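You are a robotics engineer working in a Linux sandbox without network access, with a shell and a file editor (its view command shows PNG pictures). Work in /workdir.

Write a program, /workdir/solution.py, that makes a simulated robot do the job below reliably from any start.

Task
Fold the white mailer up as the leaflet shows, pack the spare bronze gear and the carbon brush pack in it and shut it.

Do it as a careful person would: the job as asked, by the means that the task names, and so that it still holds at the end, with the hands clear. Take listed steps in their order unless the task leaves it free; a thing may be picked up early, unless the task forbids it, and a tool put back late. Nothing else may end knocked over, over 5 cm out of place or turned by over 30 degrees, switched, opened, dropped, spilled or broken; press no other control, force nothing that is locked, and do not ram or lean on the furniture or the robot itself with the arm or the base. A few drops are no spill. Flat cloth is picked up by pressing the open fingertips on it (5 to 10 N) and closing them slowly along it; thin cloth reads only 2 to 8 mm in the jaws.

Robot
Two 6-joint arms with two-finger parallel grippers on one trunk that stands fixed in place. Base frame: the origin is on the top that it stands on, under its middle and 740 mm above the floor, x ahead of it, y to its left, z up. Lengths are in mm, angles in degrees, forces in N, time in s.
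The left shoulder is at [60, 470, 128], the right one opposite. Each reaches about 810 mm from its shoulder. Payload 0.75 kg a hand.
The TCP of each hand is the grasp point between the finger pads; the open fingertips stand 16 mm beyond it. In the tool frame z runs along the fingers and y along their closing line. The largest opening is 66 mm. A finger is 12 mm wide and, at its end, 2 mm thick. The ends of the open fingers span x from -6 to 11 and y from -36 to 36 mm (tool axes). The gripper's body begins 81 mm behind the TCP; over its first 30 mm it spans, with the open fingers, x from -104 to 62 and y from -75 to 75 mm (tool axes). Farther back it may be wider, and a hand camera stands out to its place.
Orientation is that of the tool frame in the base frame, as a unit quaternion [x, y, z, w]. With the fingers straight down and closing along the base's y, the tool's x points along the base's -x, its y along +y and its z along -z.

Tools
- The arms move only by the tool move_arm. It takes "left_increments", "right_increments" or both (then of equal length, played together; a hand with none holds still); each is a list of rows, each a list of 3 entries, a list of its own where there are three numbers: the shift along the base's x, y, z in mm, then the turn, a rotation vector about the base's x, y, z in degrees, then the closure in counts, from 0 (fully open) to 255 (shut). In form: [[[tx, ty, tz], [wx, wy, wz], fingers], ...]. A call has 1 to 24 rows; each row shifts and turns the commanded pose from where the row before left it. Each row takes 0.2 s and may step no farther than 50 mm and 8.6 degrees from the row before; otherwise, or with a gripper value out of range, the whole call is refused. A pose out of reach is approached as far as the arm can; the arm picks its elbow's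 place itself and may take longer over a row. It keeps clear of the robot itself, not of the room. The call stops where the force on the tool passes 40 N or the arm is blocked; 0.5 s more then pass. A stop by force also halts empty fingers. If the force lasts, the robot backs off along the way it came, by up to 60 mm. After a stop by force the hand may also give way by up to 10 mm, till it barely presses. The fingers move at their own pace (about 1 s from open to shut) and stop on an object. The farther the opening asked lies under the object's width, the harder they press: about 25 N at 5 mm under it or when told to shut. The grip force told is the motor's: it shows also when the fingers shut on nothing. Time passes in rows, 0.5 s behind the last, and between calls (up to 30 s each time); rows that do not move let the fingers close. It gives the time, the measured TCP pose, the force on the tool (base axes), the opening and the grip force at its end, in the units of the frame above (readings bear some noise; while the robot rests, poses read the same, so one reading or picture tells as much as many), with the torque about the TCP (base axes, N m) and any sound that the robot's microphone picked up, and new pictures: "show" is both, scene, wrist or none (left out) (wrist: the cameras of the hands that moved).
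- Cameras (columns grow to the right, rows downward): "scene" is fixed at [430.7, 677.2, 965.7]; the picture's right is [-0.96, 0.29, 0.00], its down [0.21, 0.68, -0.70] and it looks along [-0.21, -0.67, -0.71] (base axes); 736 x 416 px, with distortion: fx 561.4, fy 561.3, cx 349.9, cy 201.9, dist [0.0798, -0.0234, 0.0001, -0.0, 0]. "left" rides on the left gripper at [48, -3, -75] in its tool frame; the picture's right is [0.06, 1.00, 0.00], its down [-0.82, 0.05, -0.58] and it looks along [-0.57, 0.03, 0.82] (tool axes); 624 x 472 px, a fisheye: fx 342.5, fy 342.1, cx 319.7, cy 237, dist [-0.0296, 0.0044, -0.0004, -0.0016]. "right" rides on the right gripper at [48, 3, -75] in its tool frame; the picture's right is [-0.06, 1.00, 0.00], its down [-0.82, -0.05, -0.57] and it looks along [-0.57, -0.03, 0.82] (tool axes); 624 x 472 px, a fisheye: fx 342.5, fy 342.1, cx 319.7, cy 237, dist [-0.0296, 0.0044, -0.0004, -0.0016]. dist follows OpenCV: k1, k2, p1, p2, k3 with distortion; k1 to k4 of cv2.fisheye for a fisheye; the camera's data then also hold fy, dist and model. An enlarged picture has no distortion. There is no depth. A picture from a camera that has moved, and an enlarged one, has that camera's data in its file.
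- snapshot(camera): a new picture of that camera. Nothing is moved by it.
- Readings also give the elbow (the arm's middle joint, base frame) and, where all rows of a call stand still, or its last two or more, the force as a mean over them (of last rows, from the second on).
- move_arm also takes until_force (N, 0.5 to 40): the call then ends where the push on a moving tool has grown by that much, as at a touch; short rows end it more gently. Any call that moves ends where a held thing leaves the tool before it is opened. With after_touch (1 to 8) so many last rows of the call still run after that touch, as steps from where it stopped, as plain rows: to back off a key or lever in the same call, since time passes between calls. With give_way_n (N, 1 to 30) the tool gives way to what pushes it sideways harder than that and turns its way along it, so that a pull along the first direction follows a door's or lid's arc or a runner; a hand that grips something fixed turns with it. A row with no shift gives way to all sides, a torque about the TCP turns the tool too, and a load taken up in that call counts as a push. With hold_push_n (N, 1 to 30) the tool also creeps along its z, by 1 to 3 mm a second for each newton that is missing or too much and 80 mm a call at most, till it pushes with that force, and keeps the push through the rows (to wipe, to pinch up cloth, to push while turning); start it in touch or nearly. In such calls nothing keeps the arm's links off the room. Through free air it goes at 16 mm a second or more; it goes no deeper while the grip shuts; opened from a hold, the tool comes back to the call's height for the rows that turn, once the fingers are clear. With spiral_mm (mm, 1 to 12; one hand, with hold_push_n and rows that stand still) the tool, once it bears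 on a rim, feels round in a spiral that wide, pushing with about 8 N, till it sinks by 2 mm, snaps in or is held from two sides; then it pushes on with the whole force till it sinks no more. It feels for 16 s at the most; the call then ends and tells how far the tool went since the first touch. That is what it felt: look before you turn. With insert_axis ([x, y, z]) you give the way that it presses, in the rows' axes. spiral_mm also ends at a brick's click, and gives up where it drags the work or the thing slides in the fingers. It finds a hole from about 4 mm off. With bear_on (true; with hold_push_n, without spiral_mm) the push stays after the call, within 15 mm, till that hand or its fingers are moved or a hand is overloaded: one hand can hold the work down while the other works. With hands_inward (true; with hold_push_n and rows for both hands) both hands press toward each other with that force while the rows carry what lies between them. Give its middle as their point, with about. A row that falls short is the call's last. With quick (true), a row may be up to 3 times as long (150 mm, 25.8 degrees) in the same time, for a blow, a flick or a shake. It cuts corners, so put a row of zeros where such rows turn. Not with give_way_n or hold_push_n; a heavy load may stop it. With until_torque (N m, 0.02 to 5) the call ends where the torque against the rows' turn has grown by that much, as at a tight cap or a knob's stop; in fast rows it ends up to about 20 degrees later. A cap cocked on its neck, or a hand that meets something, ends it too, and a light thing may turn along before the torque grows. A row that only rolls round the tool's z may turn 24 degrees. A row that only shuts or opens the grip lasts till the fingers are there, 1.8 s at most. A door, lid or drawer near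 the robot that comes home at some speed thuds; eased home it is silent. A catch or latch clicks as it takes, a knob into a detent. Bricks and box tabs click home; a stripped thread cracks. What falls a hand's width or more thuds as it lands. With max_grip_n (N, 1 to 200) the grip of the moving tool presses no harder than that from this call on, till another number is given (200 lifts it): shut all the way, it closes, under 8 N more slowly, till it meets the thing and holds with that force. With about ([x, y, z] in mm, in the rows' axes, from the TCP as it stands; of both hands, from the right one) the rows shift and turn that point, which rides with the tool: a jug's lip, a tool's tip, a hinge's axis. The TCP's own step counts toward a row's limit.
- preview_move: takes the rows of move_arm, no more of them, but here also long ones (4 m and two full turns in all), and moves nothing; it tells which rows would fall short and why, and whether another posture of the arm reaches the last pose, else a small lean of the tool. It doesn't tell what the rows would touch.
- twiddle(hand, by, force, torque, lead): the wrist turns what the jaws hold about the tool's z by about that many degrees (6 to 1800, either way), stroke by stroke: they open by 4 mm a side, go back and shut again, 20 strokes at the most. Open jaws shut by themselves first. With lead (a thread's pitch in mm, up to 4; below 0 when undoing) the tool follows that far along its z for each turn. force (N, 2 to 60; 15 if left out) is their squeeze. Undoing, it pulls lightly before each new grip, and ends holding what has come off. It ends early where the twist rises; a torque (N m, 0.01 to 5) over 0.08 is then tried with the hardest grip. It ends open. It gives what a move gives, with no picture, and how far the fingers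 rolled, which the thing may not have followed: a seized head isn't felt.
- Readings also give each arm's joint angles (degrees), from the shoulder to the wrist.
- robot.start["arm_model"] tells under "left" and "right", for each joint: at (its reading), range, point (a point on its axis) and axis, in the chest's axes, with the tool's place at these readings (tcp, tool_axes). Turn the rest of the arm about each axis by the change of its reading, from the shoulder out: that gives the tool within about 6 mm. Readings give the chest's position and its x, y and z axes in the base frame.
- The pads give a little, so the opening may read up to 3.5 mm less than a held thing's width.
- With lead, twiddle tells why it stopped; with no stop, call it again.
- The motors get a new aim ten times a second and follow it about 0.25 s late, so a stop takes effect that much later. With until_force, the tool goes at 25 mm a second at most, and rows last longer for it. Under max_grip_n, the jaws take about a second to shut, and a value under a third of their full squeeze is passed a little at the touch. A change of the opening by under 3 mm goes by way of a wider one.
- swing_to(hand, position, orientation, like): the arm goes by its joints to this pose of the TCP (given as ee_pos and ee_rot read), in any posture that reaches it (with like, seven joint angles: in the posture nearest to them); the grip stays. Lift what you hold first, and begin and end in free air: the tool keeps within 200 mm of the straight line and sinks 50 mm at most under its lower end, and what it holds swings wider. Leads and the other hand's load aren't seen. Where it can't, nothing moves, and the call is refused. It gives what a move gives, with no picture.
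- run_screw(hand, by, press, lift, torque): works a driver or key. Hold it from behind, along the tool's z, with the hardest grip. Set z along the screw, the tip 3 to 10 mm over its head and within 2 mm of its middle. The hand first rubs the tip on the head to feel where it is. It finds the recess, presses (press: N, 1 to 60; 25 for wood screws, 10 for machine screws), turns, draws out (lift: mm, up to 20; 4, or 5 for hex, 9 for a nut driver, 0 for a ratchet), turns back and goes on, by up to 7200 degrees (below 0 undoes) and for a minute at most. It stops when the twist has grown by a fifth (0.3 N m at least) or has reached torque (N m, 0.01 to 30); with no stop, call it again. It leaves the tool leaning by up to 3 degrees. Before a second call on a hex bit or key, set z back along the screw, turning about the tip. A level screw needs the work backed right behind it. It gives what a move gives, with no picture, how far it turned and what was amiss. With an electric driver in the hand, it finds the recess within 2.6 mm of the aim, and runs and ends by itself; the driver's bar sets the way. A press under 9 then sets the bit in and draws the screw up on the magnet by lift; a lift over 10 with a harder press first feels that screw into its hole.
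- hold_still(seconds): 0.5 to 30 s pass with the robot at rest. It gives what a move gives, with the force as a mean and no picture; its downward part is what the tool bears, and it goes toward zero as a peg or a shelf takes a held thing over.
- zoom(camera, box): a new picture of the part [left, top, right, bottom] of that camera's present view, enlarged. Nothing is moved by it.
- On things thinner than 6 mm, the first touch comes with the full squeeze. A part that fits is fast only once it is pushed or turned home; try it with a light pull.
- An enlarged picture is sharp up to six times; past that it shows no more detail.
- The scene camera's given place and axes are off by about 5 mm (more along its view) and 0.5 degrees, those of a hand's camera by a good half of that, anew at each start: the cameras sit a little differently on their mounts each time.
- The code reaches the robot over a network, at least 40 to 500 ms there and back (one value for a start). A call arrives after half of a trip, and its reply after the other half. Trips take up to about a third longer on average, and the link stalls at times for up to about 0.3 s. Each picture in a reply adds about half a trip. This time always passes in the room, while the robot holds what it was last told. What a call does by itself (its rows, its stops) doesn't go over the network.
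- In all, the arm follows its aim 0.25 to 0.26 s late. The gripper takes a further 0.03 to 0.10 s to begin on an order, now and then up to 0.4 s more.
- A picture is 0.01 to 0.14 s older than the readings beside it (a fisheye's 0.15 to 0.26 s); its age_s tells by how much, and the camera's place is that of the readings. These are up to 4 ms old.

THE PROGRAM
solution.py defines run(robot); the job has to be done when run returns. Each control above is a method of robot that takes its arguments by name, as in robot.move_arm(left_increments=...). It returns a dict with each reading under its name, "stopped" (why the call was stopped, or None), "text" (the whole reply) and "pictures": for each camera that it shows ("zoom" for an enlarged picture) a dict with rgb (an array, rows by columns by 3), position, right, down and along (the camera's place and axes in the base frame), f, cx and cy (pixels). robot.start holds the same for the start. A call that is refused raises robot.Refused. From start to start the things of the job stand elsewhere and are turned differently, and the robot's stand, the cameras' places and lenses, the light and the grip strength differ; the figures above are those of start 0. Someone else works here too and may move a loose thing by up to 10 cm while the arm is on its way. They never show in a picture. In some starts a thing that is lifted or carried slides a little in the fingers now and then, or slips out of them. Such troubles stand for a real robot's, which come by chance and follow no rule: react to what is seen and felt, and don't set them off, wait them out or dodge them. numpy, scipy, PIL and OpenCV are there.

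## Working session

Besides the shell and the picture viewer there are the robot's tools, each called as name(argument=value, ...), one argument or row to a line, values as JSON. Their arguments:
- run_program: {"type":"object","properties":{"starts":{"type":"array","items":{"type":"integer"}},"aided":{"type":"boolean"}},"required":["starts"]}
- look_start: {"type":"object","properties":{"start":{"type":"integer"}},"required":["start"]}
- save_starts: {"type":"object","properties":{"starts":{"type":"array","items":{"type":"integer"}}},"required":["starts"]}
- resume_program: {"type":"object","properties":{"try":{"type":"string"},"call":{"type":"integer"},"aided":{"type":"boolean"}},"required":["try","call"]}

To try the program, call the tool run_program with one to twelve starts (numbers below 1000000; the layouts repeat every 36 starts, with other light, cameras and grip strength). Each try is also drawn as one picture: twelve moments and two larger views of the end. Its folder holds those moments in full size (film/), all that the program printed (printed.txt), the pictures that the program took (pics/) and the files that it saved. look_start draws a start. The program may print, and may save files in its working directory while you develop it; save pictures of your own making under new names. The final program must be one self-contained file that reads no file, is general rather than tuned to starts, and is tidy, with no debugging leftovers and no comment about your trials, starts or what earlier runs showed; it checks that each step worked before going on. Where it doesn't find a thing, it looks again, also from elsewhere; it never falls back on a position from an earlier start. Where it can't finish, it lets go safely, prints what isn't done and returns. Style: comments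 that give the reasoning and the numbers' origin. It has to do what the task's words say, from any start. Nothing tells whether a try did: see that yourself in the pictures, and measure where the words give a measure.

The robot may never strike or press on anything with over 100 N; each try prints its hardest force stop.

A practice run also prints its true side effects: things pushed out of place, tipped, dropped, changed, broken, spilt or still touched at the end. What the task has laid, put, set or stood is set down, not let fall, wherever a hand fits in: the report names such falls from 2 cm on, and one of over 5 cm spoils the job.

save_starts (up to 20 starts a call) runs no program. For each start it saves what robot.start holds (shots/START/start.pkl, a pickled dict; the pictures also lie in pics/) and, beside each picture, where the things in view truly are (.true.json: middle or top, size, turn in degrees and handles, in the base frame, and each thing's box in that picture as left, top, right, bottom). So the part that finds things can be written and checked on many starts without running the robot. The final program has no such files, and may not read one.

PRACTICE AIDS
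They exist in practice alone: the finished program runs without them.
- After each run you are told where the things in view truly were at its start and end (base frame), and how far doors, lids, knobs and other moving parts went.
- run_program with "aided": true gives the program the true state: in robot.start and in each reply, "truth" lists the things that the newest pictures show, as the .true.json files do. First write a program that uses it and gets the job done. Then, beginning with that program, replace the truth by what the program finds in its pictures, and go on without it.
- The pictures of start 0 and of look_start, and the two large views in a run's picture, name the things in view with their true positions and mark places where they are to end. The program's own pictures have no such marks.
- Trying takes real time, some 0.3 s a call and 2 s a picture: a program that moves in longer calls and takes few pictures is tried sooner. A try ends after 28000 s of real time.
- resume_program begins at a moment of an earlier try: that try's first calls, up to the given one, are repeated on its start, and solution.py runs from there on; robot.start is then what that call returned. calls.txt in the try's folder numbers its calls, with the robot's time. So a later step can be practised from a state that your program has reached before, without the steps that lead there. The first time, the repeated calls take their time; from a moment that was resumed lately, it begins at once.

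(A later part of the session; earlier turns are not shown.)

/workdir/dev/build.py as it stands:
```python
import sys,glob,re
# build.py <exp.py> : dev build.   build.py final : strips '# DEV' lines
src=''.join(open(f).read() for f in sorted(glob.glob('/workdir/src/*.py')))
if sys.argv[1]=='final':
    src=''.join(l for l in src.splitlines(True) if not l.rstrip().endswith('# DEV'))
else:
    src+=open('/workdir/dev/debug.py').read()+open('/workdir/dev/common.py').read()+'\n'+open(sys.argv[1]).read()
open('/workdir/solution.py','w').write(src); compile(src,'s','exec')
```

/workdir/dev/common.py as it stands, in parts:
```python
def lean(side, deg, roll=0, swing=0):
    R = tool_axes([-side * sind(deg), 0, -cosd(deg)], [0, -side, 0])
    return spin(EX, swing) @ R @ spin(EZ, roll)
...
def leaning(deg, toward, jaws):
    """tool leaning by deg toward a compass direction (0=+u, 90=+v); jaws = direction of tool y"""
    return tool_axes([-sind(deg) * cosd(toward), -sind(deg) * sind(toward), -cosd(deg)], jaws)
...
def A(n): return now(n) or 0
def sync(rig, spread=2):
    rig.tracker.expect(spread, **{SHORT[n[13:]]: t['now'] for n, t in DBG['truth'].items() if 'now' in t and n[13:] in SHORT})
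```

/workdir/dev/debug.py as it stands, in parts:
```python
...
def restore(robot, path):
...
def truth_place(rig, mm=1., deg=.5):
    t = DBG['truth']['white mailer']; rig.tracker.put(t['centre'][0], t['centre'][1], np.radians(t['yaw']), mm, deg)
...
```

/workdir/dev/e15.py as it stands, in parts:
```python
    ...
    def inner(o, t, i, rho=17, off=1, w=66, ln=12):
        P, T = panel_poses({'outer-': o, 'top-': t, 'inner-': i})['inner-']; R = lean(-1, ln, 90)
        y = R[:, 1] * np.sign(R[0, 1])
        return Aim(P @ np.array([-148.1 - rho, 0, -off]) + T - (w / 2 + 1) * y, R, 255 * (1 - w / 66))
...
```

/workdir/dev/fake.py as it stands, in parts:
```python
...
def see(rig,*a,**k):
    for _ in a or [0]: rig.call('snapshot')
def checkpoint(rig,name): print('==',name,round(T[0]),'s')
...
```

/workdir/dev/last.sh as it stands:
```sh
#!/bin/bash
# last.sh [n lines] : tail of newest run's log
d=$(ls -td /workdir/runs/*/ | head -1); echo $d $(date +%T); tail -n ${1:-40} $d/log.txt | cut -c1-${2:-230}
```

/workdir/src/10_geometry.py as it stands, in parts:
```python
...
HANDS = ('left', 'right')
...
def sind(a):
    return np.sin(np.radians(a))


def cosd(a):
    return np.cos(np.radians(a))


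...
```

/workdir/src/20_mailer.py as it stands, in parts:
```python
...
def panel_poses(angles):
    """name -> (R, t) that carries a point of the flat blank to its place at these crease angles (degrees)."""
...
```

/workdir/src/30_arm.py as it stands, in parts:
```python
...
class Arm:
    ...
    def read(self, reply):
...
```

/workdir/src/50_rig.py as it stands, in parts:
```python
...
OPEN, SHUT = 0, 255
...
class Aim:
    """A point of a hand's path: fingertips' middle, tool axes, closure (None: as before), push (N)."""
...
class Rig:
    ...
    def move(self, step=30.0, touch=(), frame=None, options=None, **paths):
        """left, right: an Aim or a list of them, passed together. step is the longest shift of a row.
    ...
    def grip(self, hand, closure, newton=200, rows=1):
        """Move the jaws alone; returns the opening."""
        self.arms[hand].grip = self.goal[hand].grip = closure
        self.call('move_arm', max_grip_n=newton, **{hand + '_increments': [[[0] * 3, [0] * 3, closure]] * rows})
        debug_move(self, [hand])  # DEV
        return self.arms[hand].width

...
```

```bash
cd /workdir; for r in 029 030 031 032 033 035 037; do echo == $r; grep -h '^#' runs/${r}_start32/log.txt | grep -v 'match\|see' | sed -E 's/^(#[0-9]+) [^ ]+ /\1 /; s/M\([^)]*\) y[0-9]+ t0//; s/front=[0-9]+//' | grep 'i-=' | cut -c1-110 | head -22; done
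```

```text
== 029
#48 R[-173.3   17.2   36.7] e[-13.4  -4.8  -6.6] F[-19   3  -5] |   fe-=73 t-=8 i-=10
#49 R[-130.4   15.    95.6] e[-0.3  0.  -0.8] F[-8  4 -1] |   fe-=73 t-=-2 i-=13
#52 R[-161.5   14.2   58.5] e[ 0.1 -0.8  0.7] F[1 0 5] |   fe-=73 t-=-2 i-=13
== 030
== 031
#47 R[-172.    20.6   17.2] e[-5.4 -1.4 -1.8] F[-4 -1 -9] |   fe-=73 o-=2 t-=2 i-=2
#49 R[-171.5   20.8   19.6] e[-5.5 -1.2 -2.4] F[-6  1 -9] |   fe-=73 o-=2 t-=3 i-=3
#50 R[-171.1   20.8   22.6] e[-5.8 -1.2 -2.4] F[-5  0 -8] |   fe-=73 o-=2 t-=4 i-=4
#51 R[-170.5   20.5   25.5] e[-5.9 -1.5 -2.5] F[-6  1 -8] |   fe-=73 o-=2 t-=6 i-=6
#53 R[-169.5   20.3   27.9] e[-6.  -1.7 -3.2] F[-6  1 -8] |   fe-=73 o-=2 t-=7 i-=7
#54 R[-168.4   20.3   30.5] e[-6.1 -1.7 -3.6] F[-6  1 -7] |   fe-=73 t-=10 i-=10
== 032
#47 R[-164.3   16.5   35.6] e[-16.6  -5.5  -5.3] F[-20   4   0] |   fe-=73 t-=11 i-=17
#48 R[-181.9   22.9   22.9] e[0.  0.9 0.8] F[ 0 -2  5] |   fe-=73 t-=-1 i-=2
#49 R[-173.4   17.7   35.9] e[-13.4  -4.3  -7.6] F[-20   4  -4] |   fe-=73 t-=4 i-=12
#50 R[-129.    13.7   96.4] e[ 1.1 -1.3  0. ] F[-8  4 -1] |   fe-=73 t-=-2 i-=14
#53 R[-160.    12.9   56.6] e[ 1.6 -2.1 -1.2] F[1 0 5] |   fe-=73 t-=-2 i-=14
== 033
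#47 R[-141.6   21.6   60.1] e[-0.2 -0.4  0.8] F[-13   6  10] |   fe-=73 t-=1 i-=62
#48 R[-184.2   22.2   25. ] e[-0.4  0.2  0.4] F[0 0 4] |   fe-=73 i-=28
#49 R[-158.7   22.3   46.4] e[0.9 0.3 1.6] F[ 1 -2 -8] |   fe-=73 o-=4 t-=2 i-=32
#50 R[-129.9   14.7   95.4] e[ 0.2 -0.3 -1. ] F[-9  5 -2] |   fe-=73 o-=22 t-=8 i-=46
#51 R[-81.6  15.  119.3] e[-0.4  0.  -1.6] F[-9  5 -2] |   fe-=73 o-=48 t-=9 i-=52
#52 R[-56.7  15.6 121.1] e[-0.4  0.6 -1.6] F[-9  5  0] |   fe-=73 o-=61 t-=10 i-=54
#53 R[-159.9   13.7   57. ] e[ 1.7 -1.3 -0.7] F[1 0 4] |   fe-=73 o-=27 t-=1 i-=28
#55 R[-105.4    9.4   34.8] e[-0.5 -0.6  0.2] F[-8  4  2] |   fe-=73 o-=27 t-=1 i-=28
#56 R[-87.2   9.6  61.2] e[ 0.8 -0.4  2.5] F[-6  4 -3] |   fe-=73 o-=55 t-=1 i-=28
#57 R[-55.5   9.7  70.1] e[ 0.1 -0.3  0.1] F[-11   5   0] |   fe-=94 o-=92 t-=1 i-=28
#58 R[-42.8  10.   68.3] e[-0.6 -0.   0.1] F[-13   5   2] |   fe-=130 o-=107 t-=-2 i-=25
#60 R[-128.   10.   69.] e[-0.3 -0.   0.5] F[ 9 -7 -5] |   fe-=73 o-=51 i-=27
== 035
#63 R[-189.4    0.    76.3] e[-1.2  0.  -1.1] F[-2  1  3] |   fe-=73 o-=51 i-=27
#64 R[-112.5    0.1   87.7] e[-0.1  0.1  1.9] F[-10   5  -1] |   fe-=84 o-=82 t-=4 i-=35
#65 R[-88.5  -0.2  53.8] e[ 2.7 -0.2  3.2] F[ 1 -2  7] |   fe-=97 o-=94 t-=14 i-=97
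#67 R[-81.    1.8  43.6] e[5.6 1.8 6.5] F[-6  5  4] w44.5 |   fe-=88 o-=88 t-=11 i-=125
#68 R[-73.2   2.4  37. ] e[6.9 2.4 9.7] F[-6  4  9] w20.8 |   fe-=90 o-=90 t-=26 i-=127
#70 R[-73.4   2.3  29.7] e[6.6 2.3 7.7] F[ 3 -2 12] w20.5 |   fe-=89 o-=90 t-=34 i-=125
#71 R[-77.8   2.3  25.9] e[2.2 2.3 3.9] F[-2  2 10] w10.6 |   fe-=90 o-=90 t-=50 i-=125
#73 R[-76.8   2.9  26.1] e[3.2 2.9 4.1] F[-2  2 -1] w27.2 |   fe-=89 o-=89 t-=42 i-=119
#74 R[-138.7  -20.1  112.4] e[ 1.3 -0.1  2.4] F[ 9 -7  0] |   fe-=73 o-=52 t-=25 i-=71
== 037
#63 R[-191.9    0.3   54.5] e[-0.2  0.3 -0.4] F[ 1 -1  4] |   fe-=73 o-=51 i-=27
#64 R[-108.7   -0.9   73.9] e[-0.6 -0.9  0.7] F[-10   5   0] |   fe-=90 o-=90 t-=2 i-=31
#65 R[-88.8  -0.7  66.8] e[ 0.6 -0.7  2.4] F[-10   4   2] |   fe-=112 o-=103 t-=7 i-=42
#66 R[-83.2  -0.7  60.4] e[ 2.7 -0.7  5.8] F[-1  2  8] |   fe-=119 o-=105 t-=12 i-=55
#67 R[-87.9  -0.6  51.1] e[ 2.7 -0.6  4.1] F[ 7 -3  5] |   fe-=109 o-=102 t-=15 i-=98
#69 R[-77.2  -0.7  51.6] e[ 0.2 -0.7  2.5] F[-10   4   0] w33.9 |   fe-=87 o-=86 t-=10 i-=111
#70 R[-76.2  -0.2  50.5] e[ 1.9 -0.2  4.4] F[-8  4  2] w26.6 |   fe-=87 o-=86 t-=8 i-=121
#71 R[-74.2  -0.3  47.8] e[ 4.2 -0.3  7.3] F[-8  4  6] w18.9 |   fe-=90 o-=90 t-=13 i-=129
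#73 R[-73.9  -0.5  44.1] e[ 6.1 -0.5 10.1] F[-6  3  9] w19.5 |   fe-=90 o-=90 t-=20 i-=127
#74 R[-75.6  -0.3  43.3] e[ 4.4 -0.3  9.3] F[-4  2 14] w15.0 |   fe-=90 o-=90 t-=31 i-=126
#76 R[-75.   -0.1  43.8] e[ 5.  -0.1  9.8] F[-4  2  1] w27.5 |   fe-=88 o-=88 t-=23 i-=119
#77 R[-140.4  -20.6  111.1] e[-0.4 -0.6  1.1] F[ 9 -8  0] |   fe-=73 o-=56 t-=13 i-=73
```

```bash
cd /workdir; cat dev/fake.py | head -80; cat dev/off.py
```

```text
# kinematic stand-in for the robot + clearance report.  usage: python3 dev/fake.py  (runs /workdir/solution.py)
import os,sys,pickle
os.chdir('/tmp'); open('log.txt','w').close()
exec(open('/workdir/solution.py').read())
from scipy.spatial import cKDTree
def boxpts(lo,hi,d=7):
    g=[np.linspace(a,b,max(2,int((b-a)/d)+1)) for a,b in zip(lo,hi)]
    P=np.stack(np.meshgrid(*g),-1).reshape(-1,3); return P[((P==lo)|(P==hi)).any(1)]
def finger(w,s):
    P=[]
    for b in np.r_[0:20:2.5,20:80:5]:
        yi=w/2+.087*b; yo=w/2+np.interp(b,[0,50,80],[1.5,21,25]); x0,x1=np.interp(b,[0,65],[-3,-25]),np.interp(b,[0,65],[8,30])
        P+=[(x,s*y,14.5-b) for x in np.linspace(x0,x1,4) for y in (yi,yo)]
    return np.array(P)
BODY=dict(rail=boxpts((-20,-76,-102),(20,76,-72)),cam=boxpts((35,-15,-95),(62,15,-70)),d405=boxpts((-110,-22,-130),(-55,22,-85)),wrist=boxpts((-35,-35,-215),(35,35,-102),12))
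def cloud(arm,q,w):
    tip,R=arm.pose(q); p=tip-R@TIP
    parts={k:p+v@R.T for k,v in dict(BODY,fp=finger(w,1),fm=finger(w,-1)).items()}
    return parts
def paneldist(P,name,pose):
    R,t=pose; L=(P-t)@R; out=PANELS[name][3].astype(np.float32); dz=np.abs(L[:,2]-1.5)-1.5
    best=99
    for i in np.where(dz<8)[0]:
        d=-cv2.pointPolygonTest(out,(float(L[i,0]),float(L[i,1])),True)
        best=min(best,np.hypot(max(d,0),max(dz[i],0)) if (d>0 or dz[i]>0) else max(d,dz[i]))
    return best
class Fake:
    class Refused(Exception): pass
    def __init__(s): s.start=pickle.load(open(f'/workdir/shots/{int(sys.argv[1]) if len(sys.argv)>1 else 32}/start.pkl','rb')); s.start['truth']=[]
T=[0]; seen=set()
_row=Arm.row
def row(self,q,grip):
    self.trace=getattr(self,'trace',[])+[(q,grip)]; return _row(self,q,grip)
Arm.row=row
def call(rig,tool,**kw):
    DBG['calls']+=1; DBG['clock']=T[0]
    if tool=='move_arm':
        n=max(len(getattr(a,'trace',[])) for a in rig.arms.values()); T[0]+=.2*n+.9; worst={}
        M,o=rig.tracker.frame(); poses={k:(M@R,M@t+o) for k,(R,t) in panel_poses(rig.tracker.angles()).items()}
        def note(k,d,lim):
            if d<lim: worst[k]=min(worst.get(k,99),d)
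        for i in range(n):
            C={}
            for h,a in rig.arms.items():
                tr=getattr(a,'trace',[]); q,g=tr[i] if tr else (a.q,a.grip)
                if tr:
                    note(h[0]+' jointstep',-np.degrees(abs(q-a.q).max()),-16); note(h[0]+' J5',abs(np.degrees(q[4])),10)
                    note(h[0]+' J3',np.degrees(q[2]),25)
                a.q=q; a.width=66*(1-g/255); C[h]=cloud(a,q,a.width)
                for k,P in C[h].items():
                    if not tr and i: continue
                    if k[0]!='f': note(f'{h[0]} {k}-table',P[:,2].min(),20)
                    note(f'{h[0]} {k}-mast',(np.hypot(P[:,0],P[:,1])-np.where(P[:,2]<70,45,25)).min(),15)
                    if k[0]!='f' or os.environ.get('FING'):
                        for nm in PANELS: note(f'{h[0]} {k}-{abbr(nm)}',paneldist(P,nm,poses[nm]),6 if k[0]!='f' else 1)
            note('hands',cKDTree(np.vstack(list(C['left'].values()))).query(np.vstack(list(C['right'].values())))[0].min(),20)
        for a in rig.arms.values(): a.trace=[]
        if worst: print(f"#{DBG['calls']} {DBG.get('stage','')}",', '.join(f'{k} {v:.0f}' for k,v in worst.items()))
    else: T[0]+=.5
    rig.reply={'stopped':None,'text':''}; return rig.reply
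Rig.call=call; Arm.trim=lambda s,g:None
Rig.look=lambda rig,*s,**k:[rig.call('snapshot') is not None for _ in s]
def see(rig,*a,**k):
    for _ in a or [0]: rig.call('snapshot')
def checkpoint(rig,name): print('==',name,round(T[0]),'s')
run(Fake()); print('time',round(T[0])); 
l=open('log.txt').read()
if 'Traceback' in l or 'Trouble' in l or 'Error' in l: print(l[-500:])
# offline helpers: exec the library, load a checkpoint
import glob,os,pickle,sys
os.chdir('/tmp')
exec(''.join(open(f).read() for f in sorted(glob.glob('/workdir/src/*.py')))+open('/workdir/dev/debug.py').read()+open('/workdir/dev/common.py').read())
class FR:
    def __init__(s,n=32): s.start=pickle.load(open(f'/workdir/shots/{n}/start.pkl','rb'))
```

View /workdir/runs/038_start32/pics/108_zoom.png

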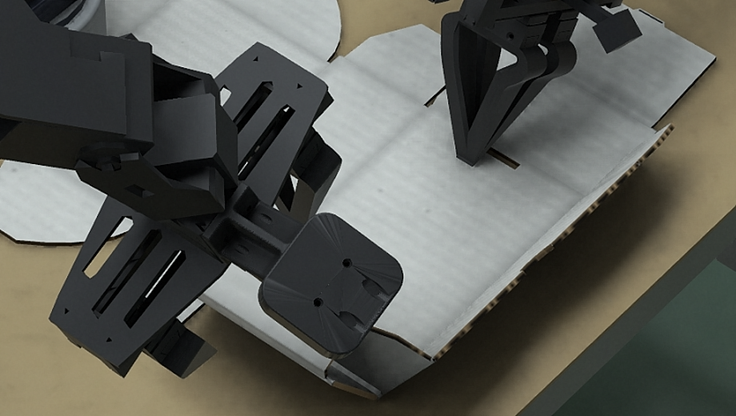

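```bash
cd /workdir
cat > dev/e17.py <<'E'
@guarded
def run(robot):
    rig = restore(robot, '/workdir/runs/038_start32/ck_c.pkl'); tr = rig.tracker
    sync(rig); truth_place(rig)
    def apex(o, t, f=0, up=0, ln=0, v=8):
        P, T = panel_poses({'outer-': o, 'top-': t})['top-']; R = lean(-1, ln, 90)
        a = P @ np.array([-148.1, v, 1.5]) + T
        return Aim(a - (2 + up) * R[:, 2], R, SHUT, f * np.array([cosd(o), 0, -sind(o)]))
    rig.move(right=[apex(52, 33, up=40, ln=25), apex(52, 33, up=10, ln=25)], step=25)
    rig.move(right=[apex(52, 33, up=0, ln=25), apex(58, 35, 2, ln=22), apex(66, 38, 3, ln=18)], step=4, touch=HANDS)
    rig.move(right=[apex(76, 42, 4, ln=12), apex(84, 48, 5, ln=8), apex(88, 52, 5, ln=6)], step=4, touch=HANDS)
    see(rig, 'zoom', w=120); checkpoint(rig, 'a')
    for t, f in ((62, 8), (75, 11), (85, 14), (95, 18)):
        if not rig.move(right=apex(88, t, f, ln=4), step=3, touch=HANDS): break
    see(rig, 'zoom', w=120); checkpoint(rig, 'b')
E
python3 dev/build.py dev/e17.py; python3 dev/fake.py
```

```text
== a 7 s
== b 12 s
time 12
```

resume_program(
  try="038_start32",
  call=84,
  aided=true,
)

```text
start 32: the program ran to its end; ended at 121 s after 9 calls; force stops 0; side effects: spares box is still touched; spares box left inner is still touched; picture: runs/039_start32/film.png
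truly, at the start (base frame, mm): white mailer middle [247.0, 25.0, 2.0], turned 93.0 degrees; spare bronze gear middle [277.0, -340.0, 8.0], turned -72.0 degrees; white mailer inside top [243.0, 25.0, 3.0], turned 93.0 degrees; carbon brush pack middle [60.0, -215.0, 9.0], turned 138.0 degrees; white mailer front wall middle [325.0, 29.0, 2.0], turned to 0.0 degrees (shut 90.0, open 0.0); white mailer left front ear middle [329.0, -72.0, 2.0], turned to -0.0 degrees (shut 90.0, open 0.0); white mailer left outer wall middle [253.0, -87.0, 2.0], turned to -0.0 degrees (shut 90.0, open 0.0); white mailer left wall top middle [254.0, -119.0, 2.0], turned to -0.0 degrees (shut 90.0, open 0.0); white mailer back wall middle [169.0, 22.0, 2.0], turned to -0.0 degrees (shut 90.0, open 0.0); white mailer left back ear middle [176.0, -79.0, 2.0], turned to 0.0 degrees (shut 90.0, open 0.0); white mailer left inner wall middle [256.0, -151.0, 2.0], turned to -0.0 degrees (shut 90.0, open 0.0); white mailer right front ear middle [319.0, 130.0, 2.0], turned to -0.0 degrees (shut 90.0, open 0.0); white mailer right outer wall middle [242.0, 138.0, 2.0], turned to -0.0 degrees (shut 90.0, open 0.0); white mailer right back ear middle [166.0, 123.0, 2.0], turned to 0.0 degrees (shut 90.0, open 0.0); white mailer right wall top middle [240.0, 170.0, 2.0], turned to -0.0 degrees (shut 90.0, open 0.0); white mailer lid middle [93.0, 18.0, 2.0], turned to -0.0 degrees (shut 90.0, open 0.0)
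truly, at the end (base frame, mm): white mailer middle [244.0, 28.0, 2.0], turned 91.0 degrees; spare bronze gear middle [277.0, -340.0, 8.0], turned -72.0 degrees; white mailer inside top [240.0, 28.0, 3.0], turned 91.0 degrees; carbon brush pack middle [60.0, -215.0, 9.0], turned 138.0 degrees; white mailer left wall top middle [245.0, -67.0, 61.0], turned to 39.3 degrees (shut 90.0, open 0.0); white mailer left inner wall middle [245.0, -38.0, 57.0], turned to 78.8 degrees (shut 90.0, open 0.0); white mailer right outer wall middle [241.0, 140.0, 2.0], turned to 0.2 degrees (shut 90.0, open 0.0); white mailer left outer wall middle [245.0, -62.0, 30.0], turned to 76.8 degrees (shut 90.0, open 0.0); white mailer left front ear middle [290.0, -52.0, 36.0], turned to 87.8 degrees (shut 90.0, open 0.0); white mailer right back ear middle [165.0, 128.0, 2.0], turned to 0.2 degrees (shut 90.0, open 0.0); white mailer right wall top middle [241.0, 173.0, 2.0], turned to -0.0 degrees (shut 90.0, open 0.0); white mailer right front ear middle [305.0, 130.0, 25.0], turned to -0.1 degrees (shut 90.0, open 0.0); white mailer back wall middle [165.0, 26.0, 2.0], turned to 0.0 degrees (shut 90.0, open 0.0); white mailer left back ear middle [169.0, -75.0, 2.0], turned to 0.1 degrees (shut 90.0, open 0.0); white mailer front wall middle [307.0, 29.0, 26.0], turned to 58.6 degrees (shut 90.0, open 0.0); white mailer right inner wall middle [240.0, 204.0, 2.0], turned to -0.0 degrees (shut 90.0, open 0.0)
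truly, parts that move: white mailer front wall turns from 90 (shut) to 0 (open) degrees: 0 at the start, 0 to 58.6 on the way, 58.6 at the end; white mailer left front ear turns from 90 (shut) to 0 (open) degrees: -0 at the start, -0 to 89.8 on the way, 87.8 at the end; white mailer left outer wall turns from 90 (shut) to 0 (open) degrees: -0 at the start, -0 to 90.3 on the way, 76.8 at the end; white mailer left wall top turns from 90 (shut) to 0 (open) degrees: -0 at the start, -0 to 59.7 on the way, 39.3 at the end; white mailer back wall turns from 90 (shut) to 0 (open) degrees: -0 at the start, -0 to -0 on the way, 0 at the end; white mailer left back ear turns from 90 (shut) to 0 (open) degrees: 0 at the start, 0 to 0.1 on the way, 0.1 at the end; white mailer left inner wall turns from 90 (shut) to 0 (open) degrees: -0 at the start, -0 to 124.7 on the way, 78.8 at the end; white mailer right front ear turns from 90 (shut) to 0 (open) degrees: -0 at the start, -0.1 to -0 on the way, -0.1 at the end
```

```bash
cd /workdir; dev/last.sh 20
```

```text
/workdir/runs/039_start32/ 12:53:50
#85 113s/37 R[-124.9    9.4   63.7] e[-0.2  1.4 -1.1] F[-1  1  4] | M(244,28,2) y91 t0 front=58 fe-=73 o-=52 t-=33 i-=71
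#86 116s/40 R[-105.8    8.9   61.4] e[ 0.1  0.9 -1.5] F[-9  4 -1] | M(244,28,2) y91 t0 front=58 fe-=73 o-=53 t-=33 i-=71
#87 118s/45 R[-82.1   9.   63.3] e[-1.8  1.  -2.5] F[-10   5   2] | M(244,28,2) y91 t0 front=58 fe-=83 o-=73 t-=38 i-=79
#88 see zoom | M(244,28,2) y91 t0 front=58 fe-=83 o-=73 t-=38 i-=79
== checkpoint a call 88
#89 119s/49 R[-81.    9.2  63.3] e[-1.4  1.2 -1.6] F[-10   4   7] | M(244,28,2) y91 t0 front=58 fe-=84 o-=74 t-=38 i-=79
#90 120s/51 R[-79.4   9.   63. ] e[-0.4  1.  -0.5] F[ 4 -3 18] | M(244,28,2) y91 t0 front=58 fe-=86 o-=75 t-=38 i-=79
#91 120s/52 R[-79.    9.   62.9] e[-0.3  1.   0.6] F[ 1 -1 23] | M(244,28,2) y91 t0 front=58 fe-=86 o-=76 t-=39 i-=79
#92 121s/54 R[-77.2   9.2  63. ] e[1.5 1.2 1.9] F[-1  0 26] | M(244,28,2) y91 t0 front=58 fe-=88 o-=77 t-=39 i-=79
#93 see zoom | M(244,28,2) y91 t0 front=58 fe-=88 o-=77 t-=39 i-=79
== checkpoint b call 93
```

```bash
cd /workdir; cat > dev/e17.py <<'E'
@guarded
def run(robot):
    rig = restore(robot, '/workdir/runs/033_start32/ck_d.pkl'); tr = rig.tracker
    sync(rig); truth_place(rig)
    R = leaning(48, 205, (1, 0, 0))
    def inner(o, t, i, rho=17, off=2, f=0, v=8):
        P, T = panel_poses({'outer-': o, 'top-': t, 'inner-': i})['inner-']
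        return Aim(P @ np.array([-148.1 - rho, v, -off]) + T, R, SHUT, f * np.array([cosd(o), 0, -sind(o)]))
    rig.move(right=[inner(51, 0, 27, off=25), inner(51, 0, 27, off=10)], step=25)
    for p in (((51, 0, 27), (70, 2, 32), (85, 6, 45)), ((92, 12, 75), (92, 14, 98)), ((92, 18, 94, 17, 2, 6),)):
        rig.move(right=[inner(*a) for a in p], step=8, touch=HANDS)
    see(rig, 'zoom', w=120); checkpoint(rig, 'a')
    for t, f in ((30, 12), (55, 16), (80, 16), (100, 16)):
        if not rig.move(right=inner(90, t, 112 - t, f=f), step=3, touch=HANDS): break
    see(rig, 'zoom', w=120); checkpoint(rig, 'b')
E
python3 dev/build.py dev/e17.py; python3 dev/fake.py
```

```text
#65  r rail-i- -1
#66  r rail-i- -1
== a 8 s
#68  r rail-i- -1, r cam-i- 3
#69  r rail-i- -1, r cam-i- -1
#70  r rail-i- -1, r cam-i- -0
#71  r rail-i- -1, r cam-i- -1
== b 13 s
time 13
```

resume_program(
  try="033_start32",
  call=62,
  aided=true,
)

```text
start 32: the program ran to its end; ended at 98 s after 10 calls; force stops 0; side effects: spares box is still touched; spares box left inner is still touched; picture: runs/040_start32/film.png
truly, at the start (base frame, mm): white mailer middle [247.0, 25.0, 2.0], turned 93.0 degrees; spare bronze gear middle [277.0, -340.0, 8.0], turned -72.0 degrees; white mailer inside top [243.0, 25.0, 3.0], turned 93.0 degrees; carbon brush pack middle [60.0, -215.0, 9.0], turned 138.0 degrees; white mailer front wall middle [325.0, 29.0, 2.0], turned to 0.0 degrees (shut 90.0, open 0.0); white mailer left front ear middle [329.0, -72.0, 2.0], turned to -0.0 degrees (shut 90.0, open 0.0); white mailer left outer wall middle [253.0, -87.0, 2.0], turned to -0.0 degrees (shut 90.0, open 0.0); white mailer left wall top middle [254.0, -119.0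, 2.0], turned to -0.0 degrees (shut 90.0, open 0.0); white mailer back wall middle [169.0, 22.0, 2.0], turned to -0.0 degrees (shut 90.0, open 0.0); white mailer left back ear middle [176.0, -79.0, 2.0], turned to 0.0 degrees (shut 90.0, open 0.0); white mailer left inner wall middle [256.0, -151.0, 2.0], turned to -0.0 degrees (shut 90.0, open 0.0); white mailer right front ear middle [319.0, 130.0, 2.0], turned to -0.0 degrees (shut 90.0, open 0.0); white mailer right outer wall middle [242.0, 138.0, 2.0], turned to -0.0 degrees (shut 90.0, open 0.0); white mailer right back ear middle [166.0, 123.0, 2.0], turned to 0.0 degrees (shut 90.0, open 0.0); white mailer right wall top middle [240.0, 170.0, 2.0], turned to -0.0 degrees (shut 90.0, open 0.0); white mailer lid middle [93.0, 18.0, 2.0], turned to -0.0 degrees (shut 90.0, open 0.0)
truly, at the end (base frame, mm): white mailer middle [243.0, 28.0, 2.0], turned 91.0 degrees; spare bronze gear middle [277.0, -340.0, 8.0], turned -72.0 degrees; white mailer inside top [239.0, 28.0, 3.0], turned 91.0 degrees; carbon brush pack middle [60.0, -215.0, 9.0], turned 138.0 degrees; white mailer left inner wall middle [244.0, -28.0, 63.0], turned to -99.1 degrees (shut 90.0, open 0.0); white mailer left wall top middle [244.0, -9.0, 42.0], turned to 1.1 degrees (shut 90.0, open 0.0); white mailer right outer wall middle [242.0, 140.0, 2.0], turned to 1.0 degrees (shut 90.0, open 0.0); white mailer left outer wall middle [244.0, -33.0, 21.0], turned to 138.5 degrees (shut 90.0, open 0.0); white mailer right back ear middle [165.0, 128.0, 2.0], turned to 0.7 degrees (shut 90.0, open 0.0); white mailer right wall top middle [241.0, 173.0, 3.0], turned to -0.0 degrees (shut 90.0, open 0.0); white mailer left front ear middle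 [317.0, -34.0, 20.0], turned to 144.0 degrees (shut 90.0, open 0.0); white mailer right front ear middle [317.0, 130.0, 8.0], turned to -0.1 degrees (shut 90.0, open 0.0); white mailer back wall middle [165.0, 27.0, 2.0], turned to 0.0 degrees (shut 90.0, open 0.0); white mailer left back ear middle [168.0, -74.0, 2.0], turned to 0.0 degrees (shut 90.0, open 0.0); white mailer right inner wall middle [241.0, 204.0, 3.0], turned to -0.0 degrees (shut 90.0, open 0.0); white mailer front wall middle [320.0, 29.0, 9.0], turned to 14.3 degrees (shut 90.0, open 0.0)
truly, parts that move: white mailer front wall turns from 90 (shut) to 0 (open) degrees: 0 at the start, 0 to 55.1 on the way, 14.3 at the end; white mailer left front ear turns from 90 (shut) to 0 (open) degrees: -0 at the start, -0 to 163.9 on the way, 144 at the end; white mailer left outer wall turns from 90 (shut) to 0 (open) degrees: -0 at the start, -0 to 138.5 on the way, 138.5 at the end; white mailer left wall top turns from 90 (shut) to 0 (open) degrees: -0 at the start, -10.4 to 13.3 on the way, 1.1 at the end; white mailer back wall turns from 90 (shut) to 0 (open) degrees: -0 at the start, -0 to -0 on the way, 0 at the end; white mailer left back ear turns from 90 (shut) to 0 (open) degrees: 0 at the start, 0 to 0 on the way, 0 at the end; white mailer left inner wall turns from 90 (shut) to 0 (open) degrees: -0 at the start, -99.1 to 26.9 on the way, -99.1 at the end; white mailer right front ear turns from 90 (shut) to 0 (open) degrees: -0 at the start, -0.1 to -0 on the way, -0.1 at the end
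```

```bash
cd /workdir; dev/last.sh 20
```

```text
/workdir/runs/040_start32/ 12:59:22
#63 89s/4 R[-141.     8.8   69.3] e[-2.2  0.8  3.2] F[-16  10  12] w4.5 | M(243,28,2) y91 t0 front=55 fe-=73 o-=52 t-=-8 i-=2 o+=1
#64 92s/9 R[-77.5   8.9  80.2] e[ 0.9  0.9 -0.2] F[-10   7   4] w5.1 | M(243,28,2) y91 t0 front=55 fe-=138 o-=111 t-=-10 i-=-55 o+=1
#65 93s/12 R[-61.5   8.6  70.5] e[0.9 0.6 8.2] F[-12   1  18] w5.1 | M(243,28,2) y91 t0 front=46 fe-=164 o-=126 t-=13 i-=-95 o+=1
#66 94s/15 R[-59.2   8.8  67.2] e[2.8 0.8 5.1] F[-4  5 17] w5.4 | M(243,28,2) y91 t0 front=36 fe-=153 o-=130 t-=6 i-=-93 o+=1
#67 see zoom | M(243,28,2) y91 t0 front=35 fe-=152 o-=130 t-=5 i-=-93 o+=1
== checkpoint a call 67
#68 95s/19 R[-57.9   8.8  65.3] e[4.9 0.8 3.1] F[ 7 -5 22] w5.4 | M(243,28,2) y91 t0 front=30 fe-=148 o-=132 t-=2 i-=-93 o+=1
#69 96s/20 R[-57.1   8.7  63.7] e[3.5 0.7 3.5] F[ 3  2 25] w5.4 | M(243,28,2) y91 t0 front=25 fe-=146 o-=134 i-=-94 o+=1
#70 97s/23 R[-54.2   9.   61.3] e[5.3 1.  3.7] F[ 3  3 25] w5.8 | M(243,28,2) y91 t0 front=20 fe-=146 o-=137 t-=3 i-=-99 o+=1
#71 98s/24 R[-53.3   8.9  59.9] e[6.2 0.9 4.7] F[ 9 -2 25] w5.8 | M(243,28,2) y91 t0 front=15 fe-=144 o-=138 t-=1 i-=-99 o+=1
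#72 see zoom | M(243,28,2) y91 t0 front=15 fe-=144 o-=138 t-=1 i-=-99 o+=1
== checkpoint b call 72
```

```bash
cd /workdir; python3 - <<'E'
s=open('dev/e17.py').read()
s=s.replace("    rig.move(right=[inner(51, 0, 27, off=25), inner","    rig.move(right=[Aim((-135, 0, 130), lean(-1, 25, 90)), Aim((-170, 0, 125), R, SHUT)], step=25)\n    rig.move(right=[inner(51, 0, 27, off=25), inner")
open('dev/e17.py','w').write(s)
E
python3 dev/build.py dev/e17.py; python3 dev/fake.py
```

```text
#66  r rail-i- -1
#67  r rail-i- -1
== a 11 s
#69  r rail-i- -1, r cam-i- 3
#70  r rail-i- -1, r cam-i- -1
#71  r rail-i- -1, r cam-i- -0
#72  r rail-i- -1, r cam-i- -1
== b 16 s
time 16
```

resume_program(
  try="033_start32",
  call=62,
  aided=true,
)

```text
start 32: the program ran to its end; ended at 100 s after 11 calls; force stops 0; side effects: spares box is still touched; spares box left side is still touched; picture: runs/041_start32/film.png
truly, at the start (base frame, mm): white mailer middle [247.0, 25.0, 2.0], turned 93.0 degrees; spare bronze gear middle [277.0, -340.0, 8.0], turned -72.0 degrees; white mailer inside top [243.0, 25.0, 3.0], turned 93.0 degrees; carbon brush pack middle [60.0, -215.0, 9.0], turned 138.0 degrees; white mailer front wall middle [325.0, 29.0, 2.0], turned to 0.0 degrees (shut 90.0, open 0.0); white mailer left front ear middle [329.0, -72.0, 2.0], turned to -0.0 degrees (shut 90.0, open 0.0); white mailer left outer wall middle [253.0, -87.0, 2.0], turned to -0.0 degrees (shut 90.0, open 0.0); white mailer left wall top middle [254.0, -119.0, 2.0], turned to -0.0 degrees (shut 90.0, open 0.0); white mailer back wall middle [169.0, 22.0, 2.0], turned to -0.0 degrees (shut 90.0, open 0.0); white mailer left back ear middle [176.0, -79.0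, 2.0], turned to 0.0 degrees (shut 90.0, open 0.0); white mailer left inner wall middle [256.0, -151.0, 2.0], turned to -0.0 degrees (shut 90.0, open 0.0); white mailer right front ear middle [319.0, 130.0, 2.0], turned to -0.0 degrees (shut 90.0, open 0.0); white mailer right outer wall middle [242.0, 138.0, 2.0], turned to -0.0 degrees (shut 90.0, open 0.0); white mailer right back ear middle [166.0, 123.0, 2.0], turned to 0.0 degrees (shut 90.0, open 0.0); white mailer right wall top middle [240.0, 170.0, 2.0], turned to -0.0 degrees (shut 90.0, open 0.0); white mailer lid middle [93.0, 18.0, 2.0], turned to -0.0 degrees (shut 90.0, open 0.0)
truly, at the end (base frame, mm): white mailer middle [244.0, 28.0, 2.0], turned 91.0 degrees; spare bronze gear middle [277.0, -340.0, 8.0], turned -72.0 degrees; white mailer inside top [240.0, 28.0, 3.0], turned 91.0 degrees; carbon brush pack middle [60.0, -215.0, 9.0], turned 138.0 degrees; white mailer left outer wall middle [245.0, -47.0, 30.0], turned to 106.3 degrees (shut 90.0, open 0.0); white mailer left wall top middle [245.0, -38.0, 61.0], turned to 1.0 degrees (shut 90.0, open 0.0); white mailer right outer wall middle [241.0, 140.0, 2.0], turned to 0.1 degrees (shut 90.0, open 0.0); white mailer left front ear middle [297.0, -39.0, 34.0], turned to 123.7 degrees (shut 90.0, open 0.0); white mailer left inner wall middle [244.0, -17.0, 83.0], turned to 29.0 degrees (shut 90.0, open 0.0); white mailer right back ear middle [165.0, 128.0, 2.0], turned to 0.1 degrees (shut 90.0, open 0.0); white mailer right wall top middle [241.0, 173.0, 2.0], turned to -0.0 degrees (shut 90.0, open 0.0); white mailer left back ear middle [169.0, -75.0, 2.0], turned to 0.0 degrees (shut 90.0, open 0.0); white mailer right front ear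 middle [308.0, 130.0, 23.0], turned to -0.1 degrees (shut 90.0, open 0.0); white mailer back wall middle [165.0, 26.0, 2.0], turned to 0.0 degrees (shut 90.0, open 0.0); white mailer right inner wall middle [240.0, 204.0, 2.0], turned to -0.0 degrees (shut 90.0, open 0.0); white mailer front wall middle [310.0, 29.0, 24.0], turned to 51.6 degrees (shut 90.0, open 0.0)
truly, parts that move: white mailer front wall turns from 90 (shut) to 0 (open) degrees: 0 at the start, 0 to 55.3 on the way, 51.6 at the end; white mailer left front ear turns from 90 (shut) to 0 (open) degrees: -0 at the start, -0 to 133.6 on the way, 123.7 at the end; white mailer left outer wall turns from 90 (shut) to 0 (open) degrees: -0 at the start, -0 to 108.7 on the way, 106.3 at the end; white mailer left wall top turns from 90 (shut) to 0 (open) degrees: -0 at the start, -0 to 13.4 on the way, 1 at the end; white mailer back wall turns from 90 (shut) to 0 (open) degrees: -0 at the start, -0 to -0 on the way, 0 at the end; white mailer left back ear turns from 90 (shut) to 0 (open) degrees: 0 at the start, 0 to 0 on the way, 0 at the end; white mailer left inner wall turns from 90 (shut) to 0 (open) degrees: -0 at the start, -0 to 63.5 on the way, 29 at the end; white mailer right front ear turns from 90 (shut) to 0 (open) degrees: -0 at the start, -0.1 to -0 on the way, -0.1 at the end
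```

```bash
cd /workdir; dev/last.sh 20
```

```text
/workdir/runs/041_start32/ 13:06:02
#63 90s/7 R[-169.9   -0.4  124.9] e[ 0.1 -0.4 -0.1] F[2 0 3] | M(244,28,2) y91 t0 front=55 fe-=73 o-=51 i-=27
#64 92s/10 R[-138.8    8.6   66.5] e[0.  0.6 0.4] F[-6  6  2] | M(244,28,2) y91 t0 front=55 fe-=73 o-=51 i-=27
#65 94s/15 R[-78.2   7.5  80.8] e[ 0.3 -0.5  0.4] F[-6  4  2] | M(244,28,2) y91 t0 front=55 fe-=89 o-=89 t-=2 i-=29
#66 95s/19 R[-59.1   7.4  70.2] e[ 3.3 -0.6  8. ] F[ 2 -1 10] | M(244,28,2) y91 t0 front=55 fe-=103 o-=98 t-=13 i-=64
#67 96s/22 R[-66.6   8.6  55.9] e[-4.6  0.6 -6.3] F[-1 -1  6] | M(244,28,2) y91 t0 front=54 fe-=134 o-=109 t-=1 i-=30
#68 see zoom | M(244,28,2) y91 t0 front=54 fe-=132 o-=108 t-=1 i-=30
== checkpoint a call 68
#69 98s/26 R[-74.3   8.8  42.7] e[-11.5   0.8 -19.5] F[-2 -2  6] | M(244,28,2) y91 t0 front=54 fe-=119 o-=104 t-=1 i-=29
#70 98s/28 R[-77.1   8.5  34.8] e[-16.4   0.5 -25.5] F[-1 -2  6] | M(244,28,2) y91 t0 front=54 fe-=114 o-=103 t-=1 i-=29
#71 99s/30 R[-76.8   8.4  31.1] e[-17.3   0.4 -26.5] F[-11   6   7] | M(244,28,2) y91 t0 front=53 fe-=118 o-=104 t-=1 i-=29
#72 100s/33 R[-76.2   8.5  30.1] e[-16.6   0.5 -25.1] F[-3  0  6] | M(244,28,2) y91 t0 front=52 fe-=125 o-=107 t-=1 i-=29
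#73 see zoom | M(244,28,2) y91 t0 front=52 fe-=124 o-=106 t-=1 i-=29
== checkpoint b call 73
```

```bash
cd /workdir
cat > dev/e17.py <<'E'
@guarded
def run(robot):
    rig = restore(robot, '/workdir/runs/033_start32/ck_d.pkl'); tr = rig.tracker
    sync(rig); truth_place(rig)
    def inner(o, t, i, rho=12, f=0, v=5, grip=None):
        P, T = panel_poses({'outer-': o, 'top-': t, 'inner-': i})['inner-']
        return Aim(P @ np.array([-148.1 - rho, v, 1.5]) + T, lean(-1, 90 - o - t - i, 90), grip, f * np.array([cosd(o), 0, -sind(o)]))
    rig.move(right=[inner(51, 0, 27, grip=130)], step=15)
    rig.grip('right', SHUT)
    for p in (((45, 10, 60, 12, 3),), ((45, 14, 76, 12, 8),)):
        rig.move(right=[inner(*a) for a in p], step=8, touch=HANDS)
    checkpoint(rig, 'a')
    for t, f in ((25, 13), (45, 15), (70, 16), (100, 18)):
        if not rig.move(right=inner(45, t, 90 - t, f=f), step=3, touch=HANDS): break
    see(rig, 'zoom', w=120); checkpoint(rig, 'b')
E
python3 dev/build.py dev/e17.py; python3 dev/fake.py
```

```text
== a 7 s
#68  hands 17
#69  hands 13
#70  hands 8
== b 12 s
time 12
```

resume_program(
  try="033_start32",
  call=62,
  aided=true,
)

```text
start 32: the program ran to its end; ended at 98 s after 9 calls; force stops 0; side effects: spares box is still touched; spares box left inner is still touched; picture: runs/042_start32/film.png
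truly, at the start (base frame, mm): white mailer middle [247.0, 25.0, 2.0], turned 93.0 degrees; spare bronze gear middle [277.0, -340.0, 8.0], turned -72.0 degrees; white mailer inside top [243.0, 25.0, 3.0], turned 93.0 degrees; carbon brush pack middle [60.0, -215.0, 9.0], turned 138.0 degrees; white mailer front wall middle [325.0, 29.0, 2.0], turned to 0.0 degrees (shut 90.0, open 0.0); white mailer left front ear middle [329.0, -72.0, 2.0], turned to -0.0 degrees (shut 90.0, open 0.0); white mailer left outer wall middle [253.0, -87.0, 2.0], turned to -0.0 degrees (shut 90.0, open 0.0); white mailer left wall top middle [254.0, -119.0, 2.0], turned to -0.0 degrees (shut 90.0, open 0.0); white mailer back wall middle [169.0, 22.0, 2.0], turned to -0.0 degrees (shut 90.0, open 0.0); white mailer left back ear middle [176.0, -79.0, 2.0], turned to 0.0 degrees (shut 90.0, open 0.0); white mailer left inner wall middle [256.0, -151.0, 2.0], turned to -0.0 degrees (shut 90.0, open 0.0); white mailer right front ear middle [319.0, 130.0, 2.0], turned to -0.0 degrees (shut 90.0, open 0.0); white mailer right outer wall middle [242.0, 138.0, 2.0], turned to -0.0 degrees (shut 90.0, open 0.0); white mailer right back ear middle [166.0, 123.0, 2.0], turned to 0.0 degrees (shut 90.0, open 0.0); white mailer right wall top middle [240.0, 170.0, 2.0], turned to -0.0 degrees (shut 90.0, open 0.0); white mailer lid middle [93.0, 18.0, 2.0], turned to -0.0 degrees (shut 90.0, open 0.0)
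truly, at the end (base frame, mm): white mailer middle [244.0, 28.0, 2.0], turned 91.0 degrees; spare bronze gear middle [277.0, -340.0, 8.0], turned -72.0 degrees; white mailer inside top [240.0, 28.0, 3.0], turned 91.0 degrees; carbon brush pack middle [60.0, -215.0, 9.0], turned 138.0 degrees; white mailer left inner wall middle [245.0, -70.0, 59.0], turned to -43.5 degrees (shut 90.0, open 0.0); white mailer left wall top middle [246.0, -94.0, 41.0], turned to 140.3 degrees (shut 90.0, open 0.0); white mailer left outer wall middle [246.0, -77.0, 21.0], turned to 42.6 degrees (shut 90.0, open 0.0); white mailer right outer wall middle [241.0, 141.0, 2.0], turned to 0.1 degrees (shut 90.0, open 0.0); white mailer left front ear middle [293.0, -57.0, 36.0], turned to 72.8 degrees (shut 90.0, open 0.0); white mailer right wall top middle [241.0, 173.0, 2.0], turned to -0.0 degrees (shut 90.0, open 0.0); white mailer right front ear middle [306.0, 131.0, 24.0], turned to -0.1 degrees (shut 90.0, open 0.0); white mailer left back ear middle [169.0, -74.0, 2.0], turned to 0.0 degrees (shut 90.0, open 0.0); white mailer back wall middle [165.0, 27.0, 2.0], turned to 0.0 degrees (shut 90.0, open 0.0); white mailer right inner wall middle [240.0, 204.0, 2.0], turned to -0.0 degrees (shut 90.0, open 0.0); white mailer front wall middle [309.0, 29.0, 25.0], turned to 55.1 degrees (shut 90.0, open 0.0); white mailer right lid wing middle [87.0, 118.0, 2.0], turned to 0.0 degrees (shut 90.0, open 0.0)
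truly, parts that move: white mailer front wall turns from 90 (shut) to 0 (open) degrees: 0 at the start, 0 to 55.1 on the way, 55.1 at the end; white mailer left front ear turns from 90 (shut) to 0 (open) degrees: -0 at the start, -0 to 72.8 on the way, 72.8 at the end; white mailer left outer wall turns from 90 (shut) to 0 (open) degrees: -0 at the start, -0 to 51.3 on the way, 42.6 at the end; white mailer left wall top turns from 90 (shut) to 0 (open) degrees: -0 at the start, -0 to 140.3 on the way, 140.3 at the end; white mailer back wall turns from 90 (shut) to 0 (open) degrees: -0 at the start, -0 to -0 on the way, 0 at the end; white mailer left back ear turns from 90 (shut) to 0 (open) degrees: 0 at the start, 0 to 0 on the way, 0 at the end; white mailer left inner wall turns from 90 (shut) to 0 (open) degrees: -0 at the start, -43.5 to 79.5 on the way, -43.5 at the end; white mailer right front ear turns from 90 (shut) to 0 (open) degrees: -0 at the start, -0.1 to -0 on the way, -0.1 at the end
```

```bash
cd /workdir; dev/last.sh 20
```

```text
/workdir/runs/042_start32/ 13:09:43
#63 89s/4 R[-127.1    5.3   63.1] e[-0.5  0.3 -0.5] F[-8  5 -1] w32.0 | M(244,28,2) y91 t0 front=55 fe-=73 o-=51 i-=27
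#64 91s/7 R[-126.6    5.2   63.4] e[ 0.   0.2 -0.2] F[-8  5  0] w1.9 | M(244,28,2) y91 t0 front=55 fe-=73 o-=48 t-=1 i-=29
#65 93s/11 R[-119.9    5.7   58.7] e[ 3.3  0.7 -0.2] F[-12   4   3] w1.9 | M(244,28,2) y91 t0 front=55 fe-=73 o-=44 t-=10 i-=61
#66 94s/15 R[-116.3    6.    54.6] e[ 3.   1.  -2.2] F[-24   4  10] w1.9 | M(244,28,2) y91 t0 front=55 fe-=73 o-=42 t-=13 i-=80
== checkpoint a call 66
#67 95s/17 R[-113.9    5.8   54.2] e[ 4.3  0.8 -3.2] F[-10  -2  19] w2.6 | M(244,28,2) y91 t0 front=55 fe-=73 o-=43 t-=21 i-=76
#68 96s/19 R[-109.4    5.7   48.8] e[ 6.5  0.7 -9. ] F[-26   3  10] w2.6 | M(244,28,2) y91 t0 front=55 fe-=73 o-=38 t-=103 i-=-2
#69 97s/21 R[-105.8    5.9   48.5] e[ 7.2  0.9 -8.7] F[-28   2  12] w2.6 | M(244,28,2) y91 t0 front=55 fe-=73 o-=41 t-=126 i-=-28
#70 98s/23 R[-104.3    5.9   47.8] e[ 6.   0.9 -7.1] F[-24   1  19] w2.6 | M(244,28,2) y91 t0 front=55 fe-=73 o-=43 t-=139 i-=-42
#71 see zoom | M(244,28,2) y91 t0 front=55 fe-=73 o-=43 t-=139 i-=-43
== checkpoint b call 71
```

```bash
cd /workdir
cat > dev/e18.py <<'E'
@guarded
def run(robot):
    rig = restore(robot, '/workdir/runs/042_start32/ck_b.pkl'); tr = rig.tracker
    def held(o, t, i, rho=12, f=0, v=5, grip=None):
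        P, T = panel_poses({'outer-': o, 'top-': t, 'inner-': i})['inner-']
        return Aim(P @ np.array([-148.1 - rho, v, 1.5]) + T, lean(-1, 90 - o - t - i, 90), grip, f * np.array([cosd(o), 0, -sind(o)]))
    def inner(o, t, i, rho=36, off=1, w=66, ln=12):
        P, T = panel_poses({'outer-': o, 'top-': t, 'inner-': i})['inner-']; R = lean(-1, ln, 90)
        y = R[:, 1] * np.sign(R[0, 1])
        return Aim(P @ np.array([-148.1 - rho, 0, -off]) + T - (w / 2 + 1) * y, R, 255 * (1 - w / 66))
    rig.move(right=[held(45, 100, -10), held(48, 75, -15)], step=8, touch=HANDS)
    rig.move(right=[held(48, 75, -15, grip=130), held(48, 75, -15, rho=75)], step=20)
    o, t, i = A('left outer wall'), A('left wall top'), A('left inner wall')
    sync(rig); checkpoint(rig, 'a')
    rig.move(right=[inner(o, t, i, rho=72, off=25), inner(o, t, i, off=20)], step=25)
    for p in (((o, t, i), (70, t + 3, 0)), ((85, 75, 22),), ((92, 80, 45),)):
        rig.move(right=[inner(*a) for a in p], step=8, touch=HANDS)
    rig.move(right=[inner(92, 84, 55, w=w) for w in (58, 50, 42, 34)], step=5, touch=HANDS)
    see(rig, 'zoom', w=120)
    rig.move(right=[inner(90, 86, 70, w=24, ln=6)], step=3, touch=HANDS)
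    V = lean(-1, 0, 90)
    rig.move(right=Aim((-80, 0, 24), V), step=3, touch=HANDS); checkpoint(rig, 'b')
    rig.grip('right', SHUT); see(rig, 'zoom', w=120)
    rig.grip('right', 150)
    rig.move(right=[Aim((-80, 0, 90), V), Aim((-140, -20, 110), lean(-1, 25, 90), OPEN)], step=25)
    see(rig, 'zoom', 'right', w=120); checkpoint(rig, 'c')
E
python3 dev/build.py dev/e18.py
```

```text
(no output)
```

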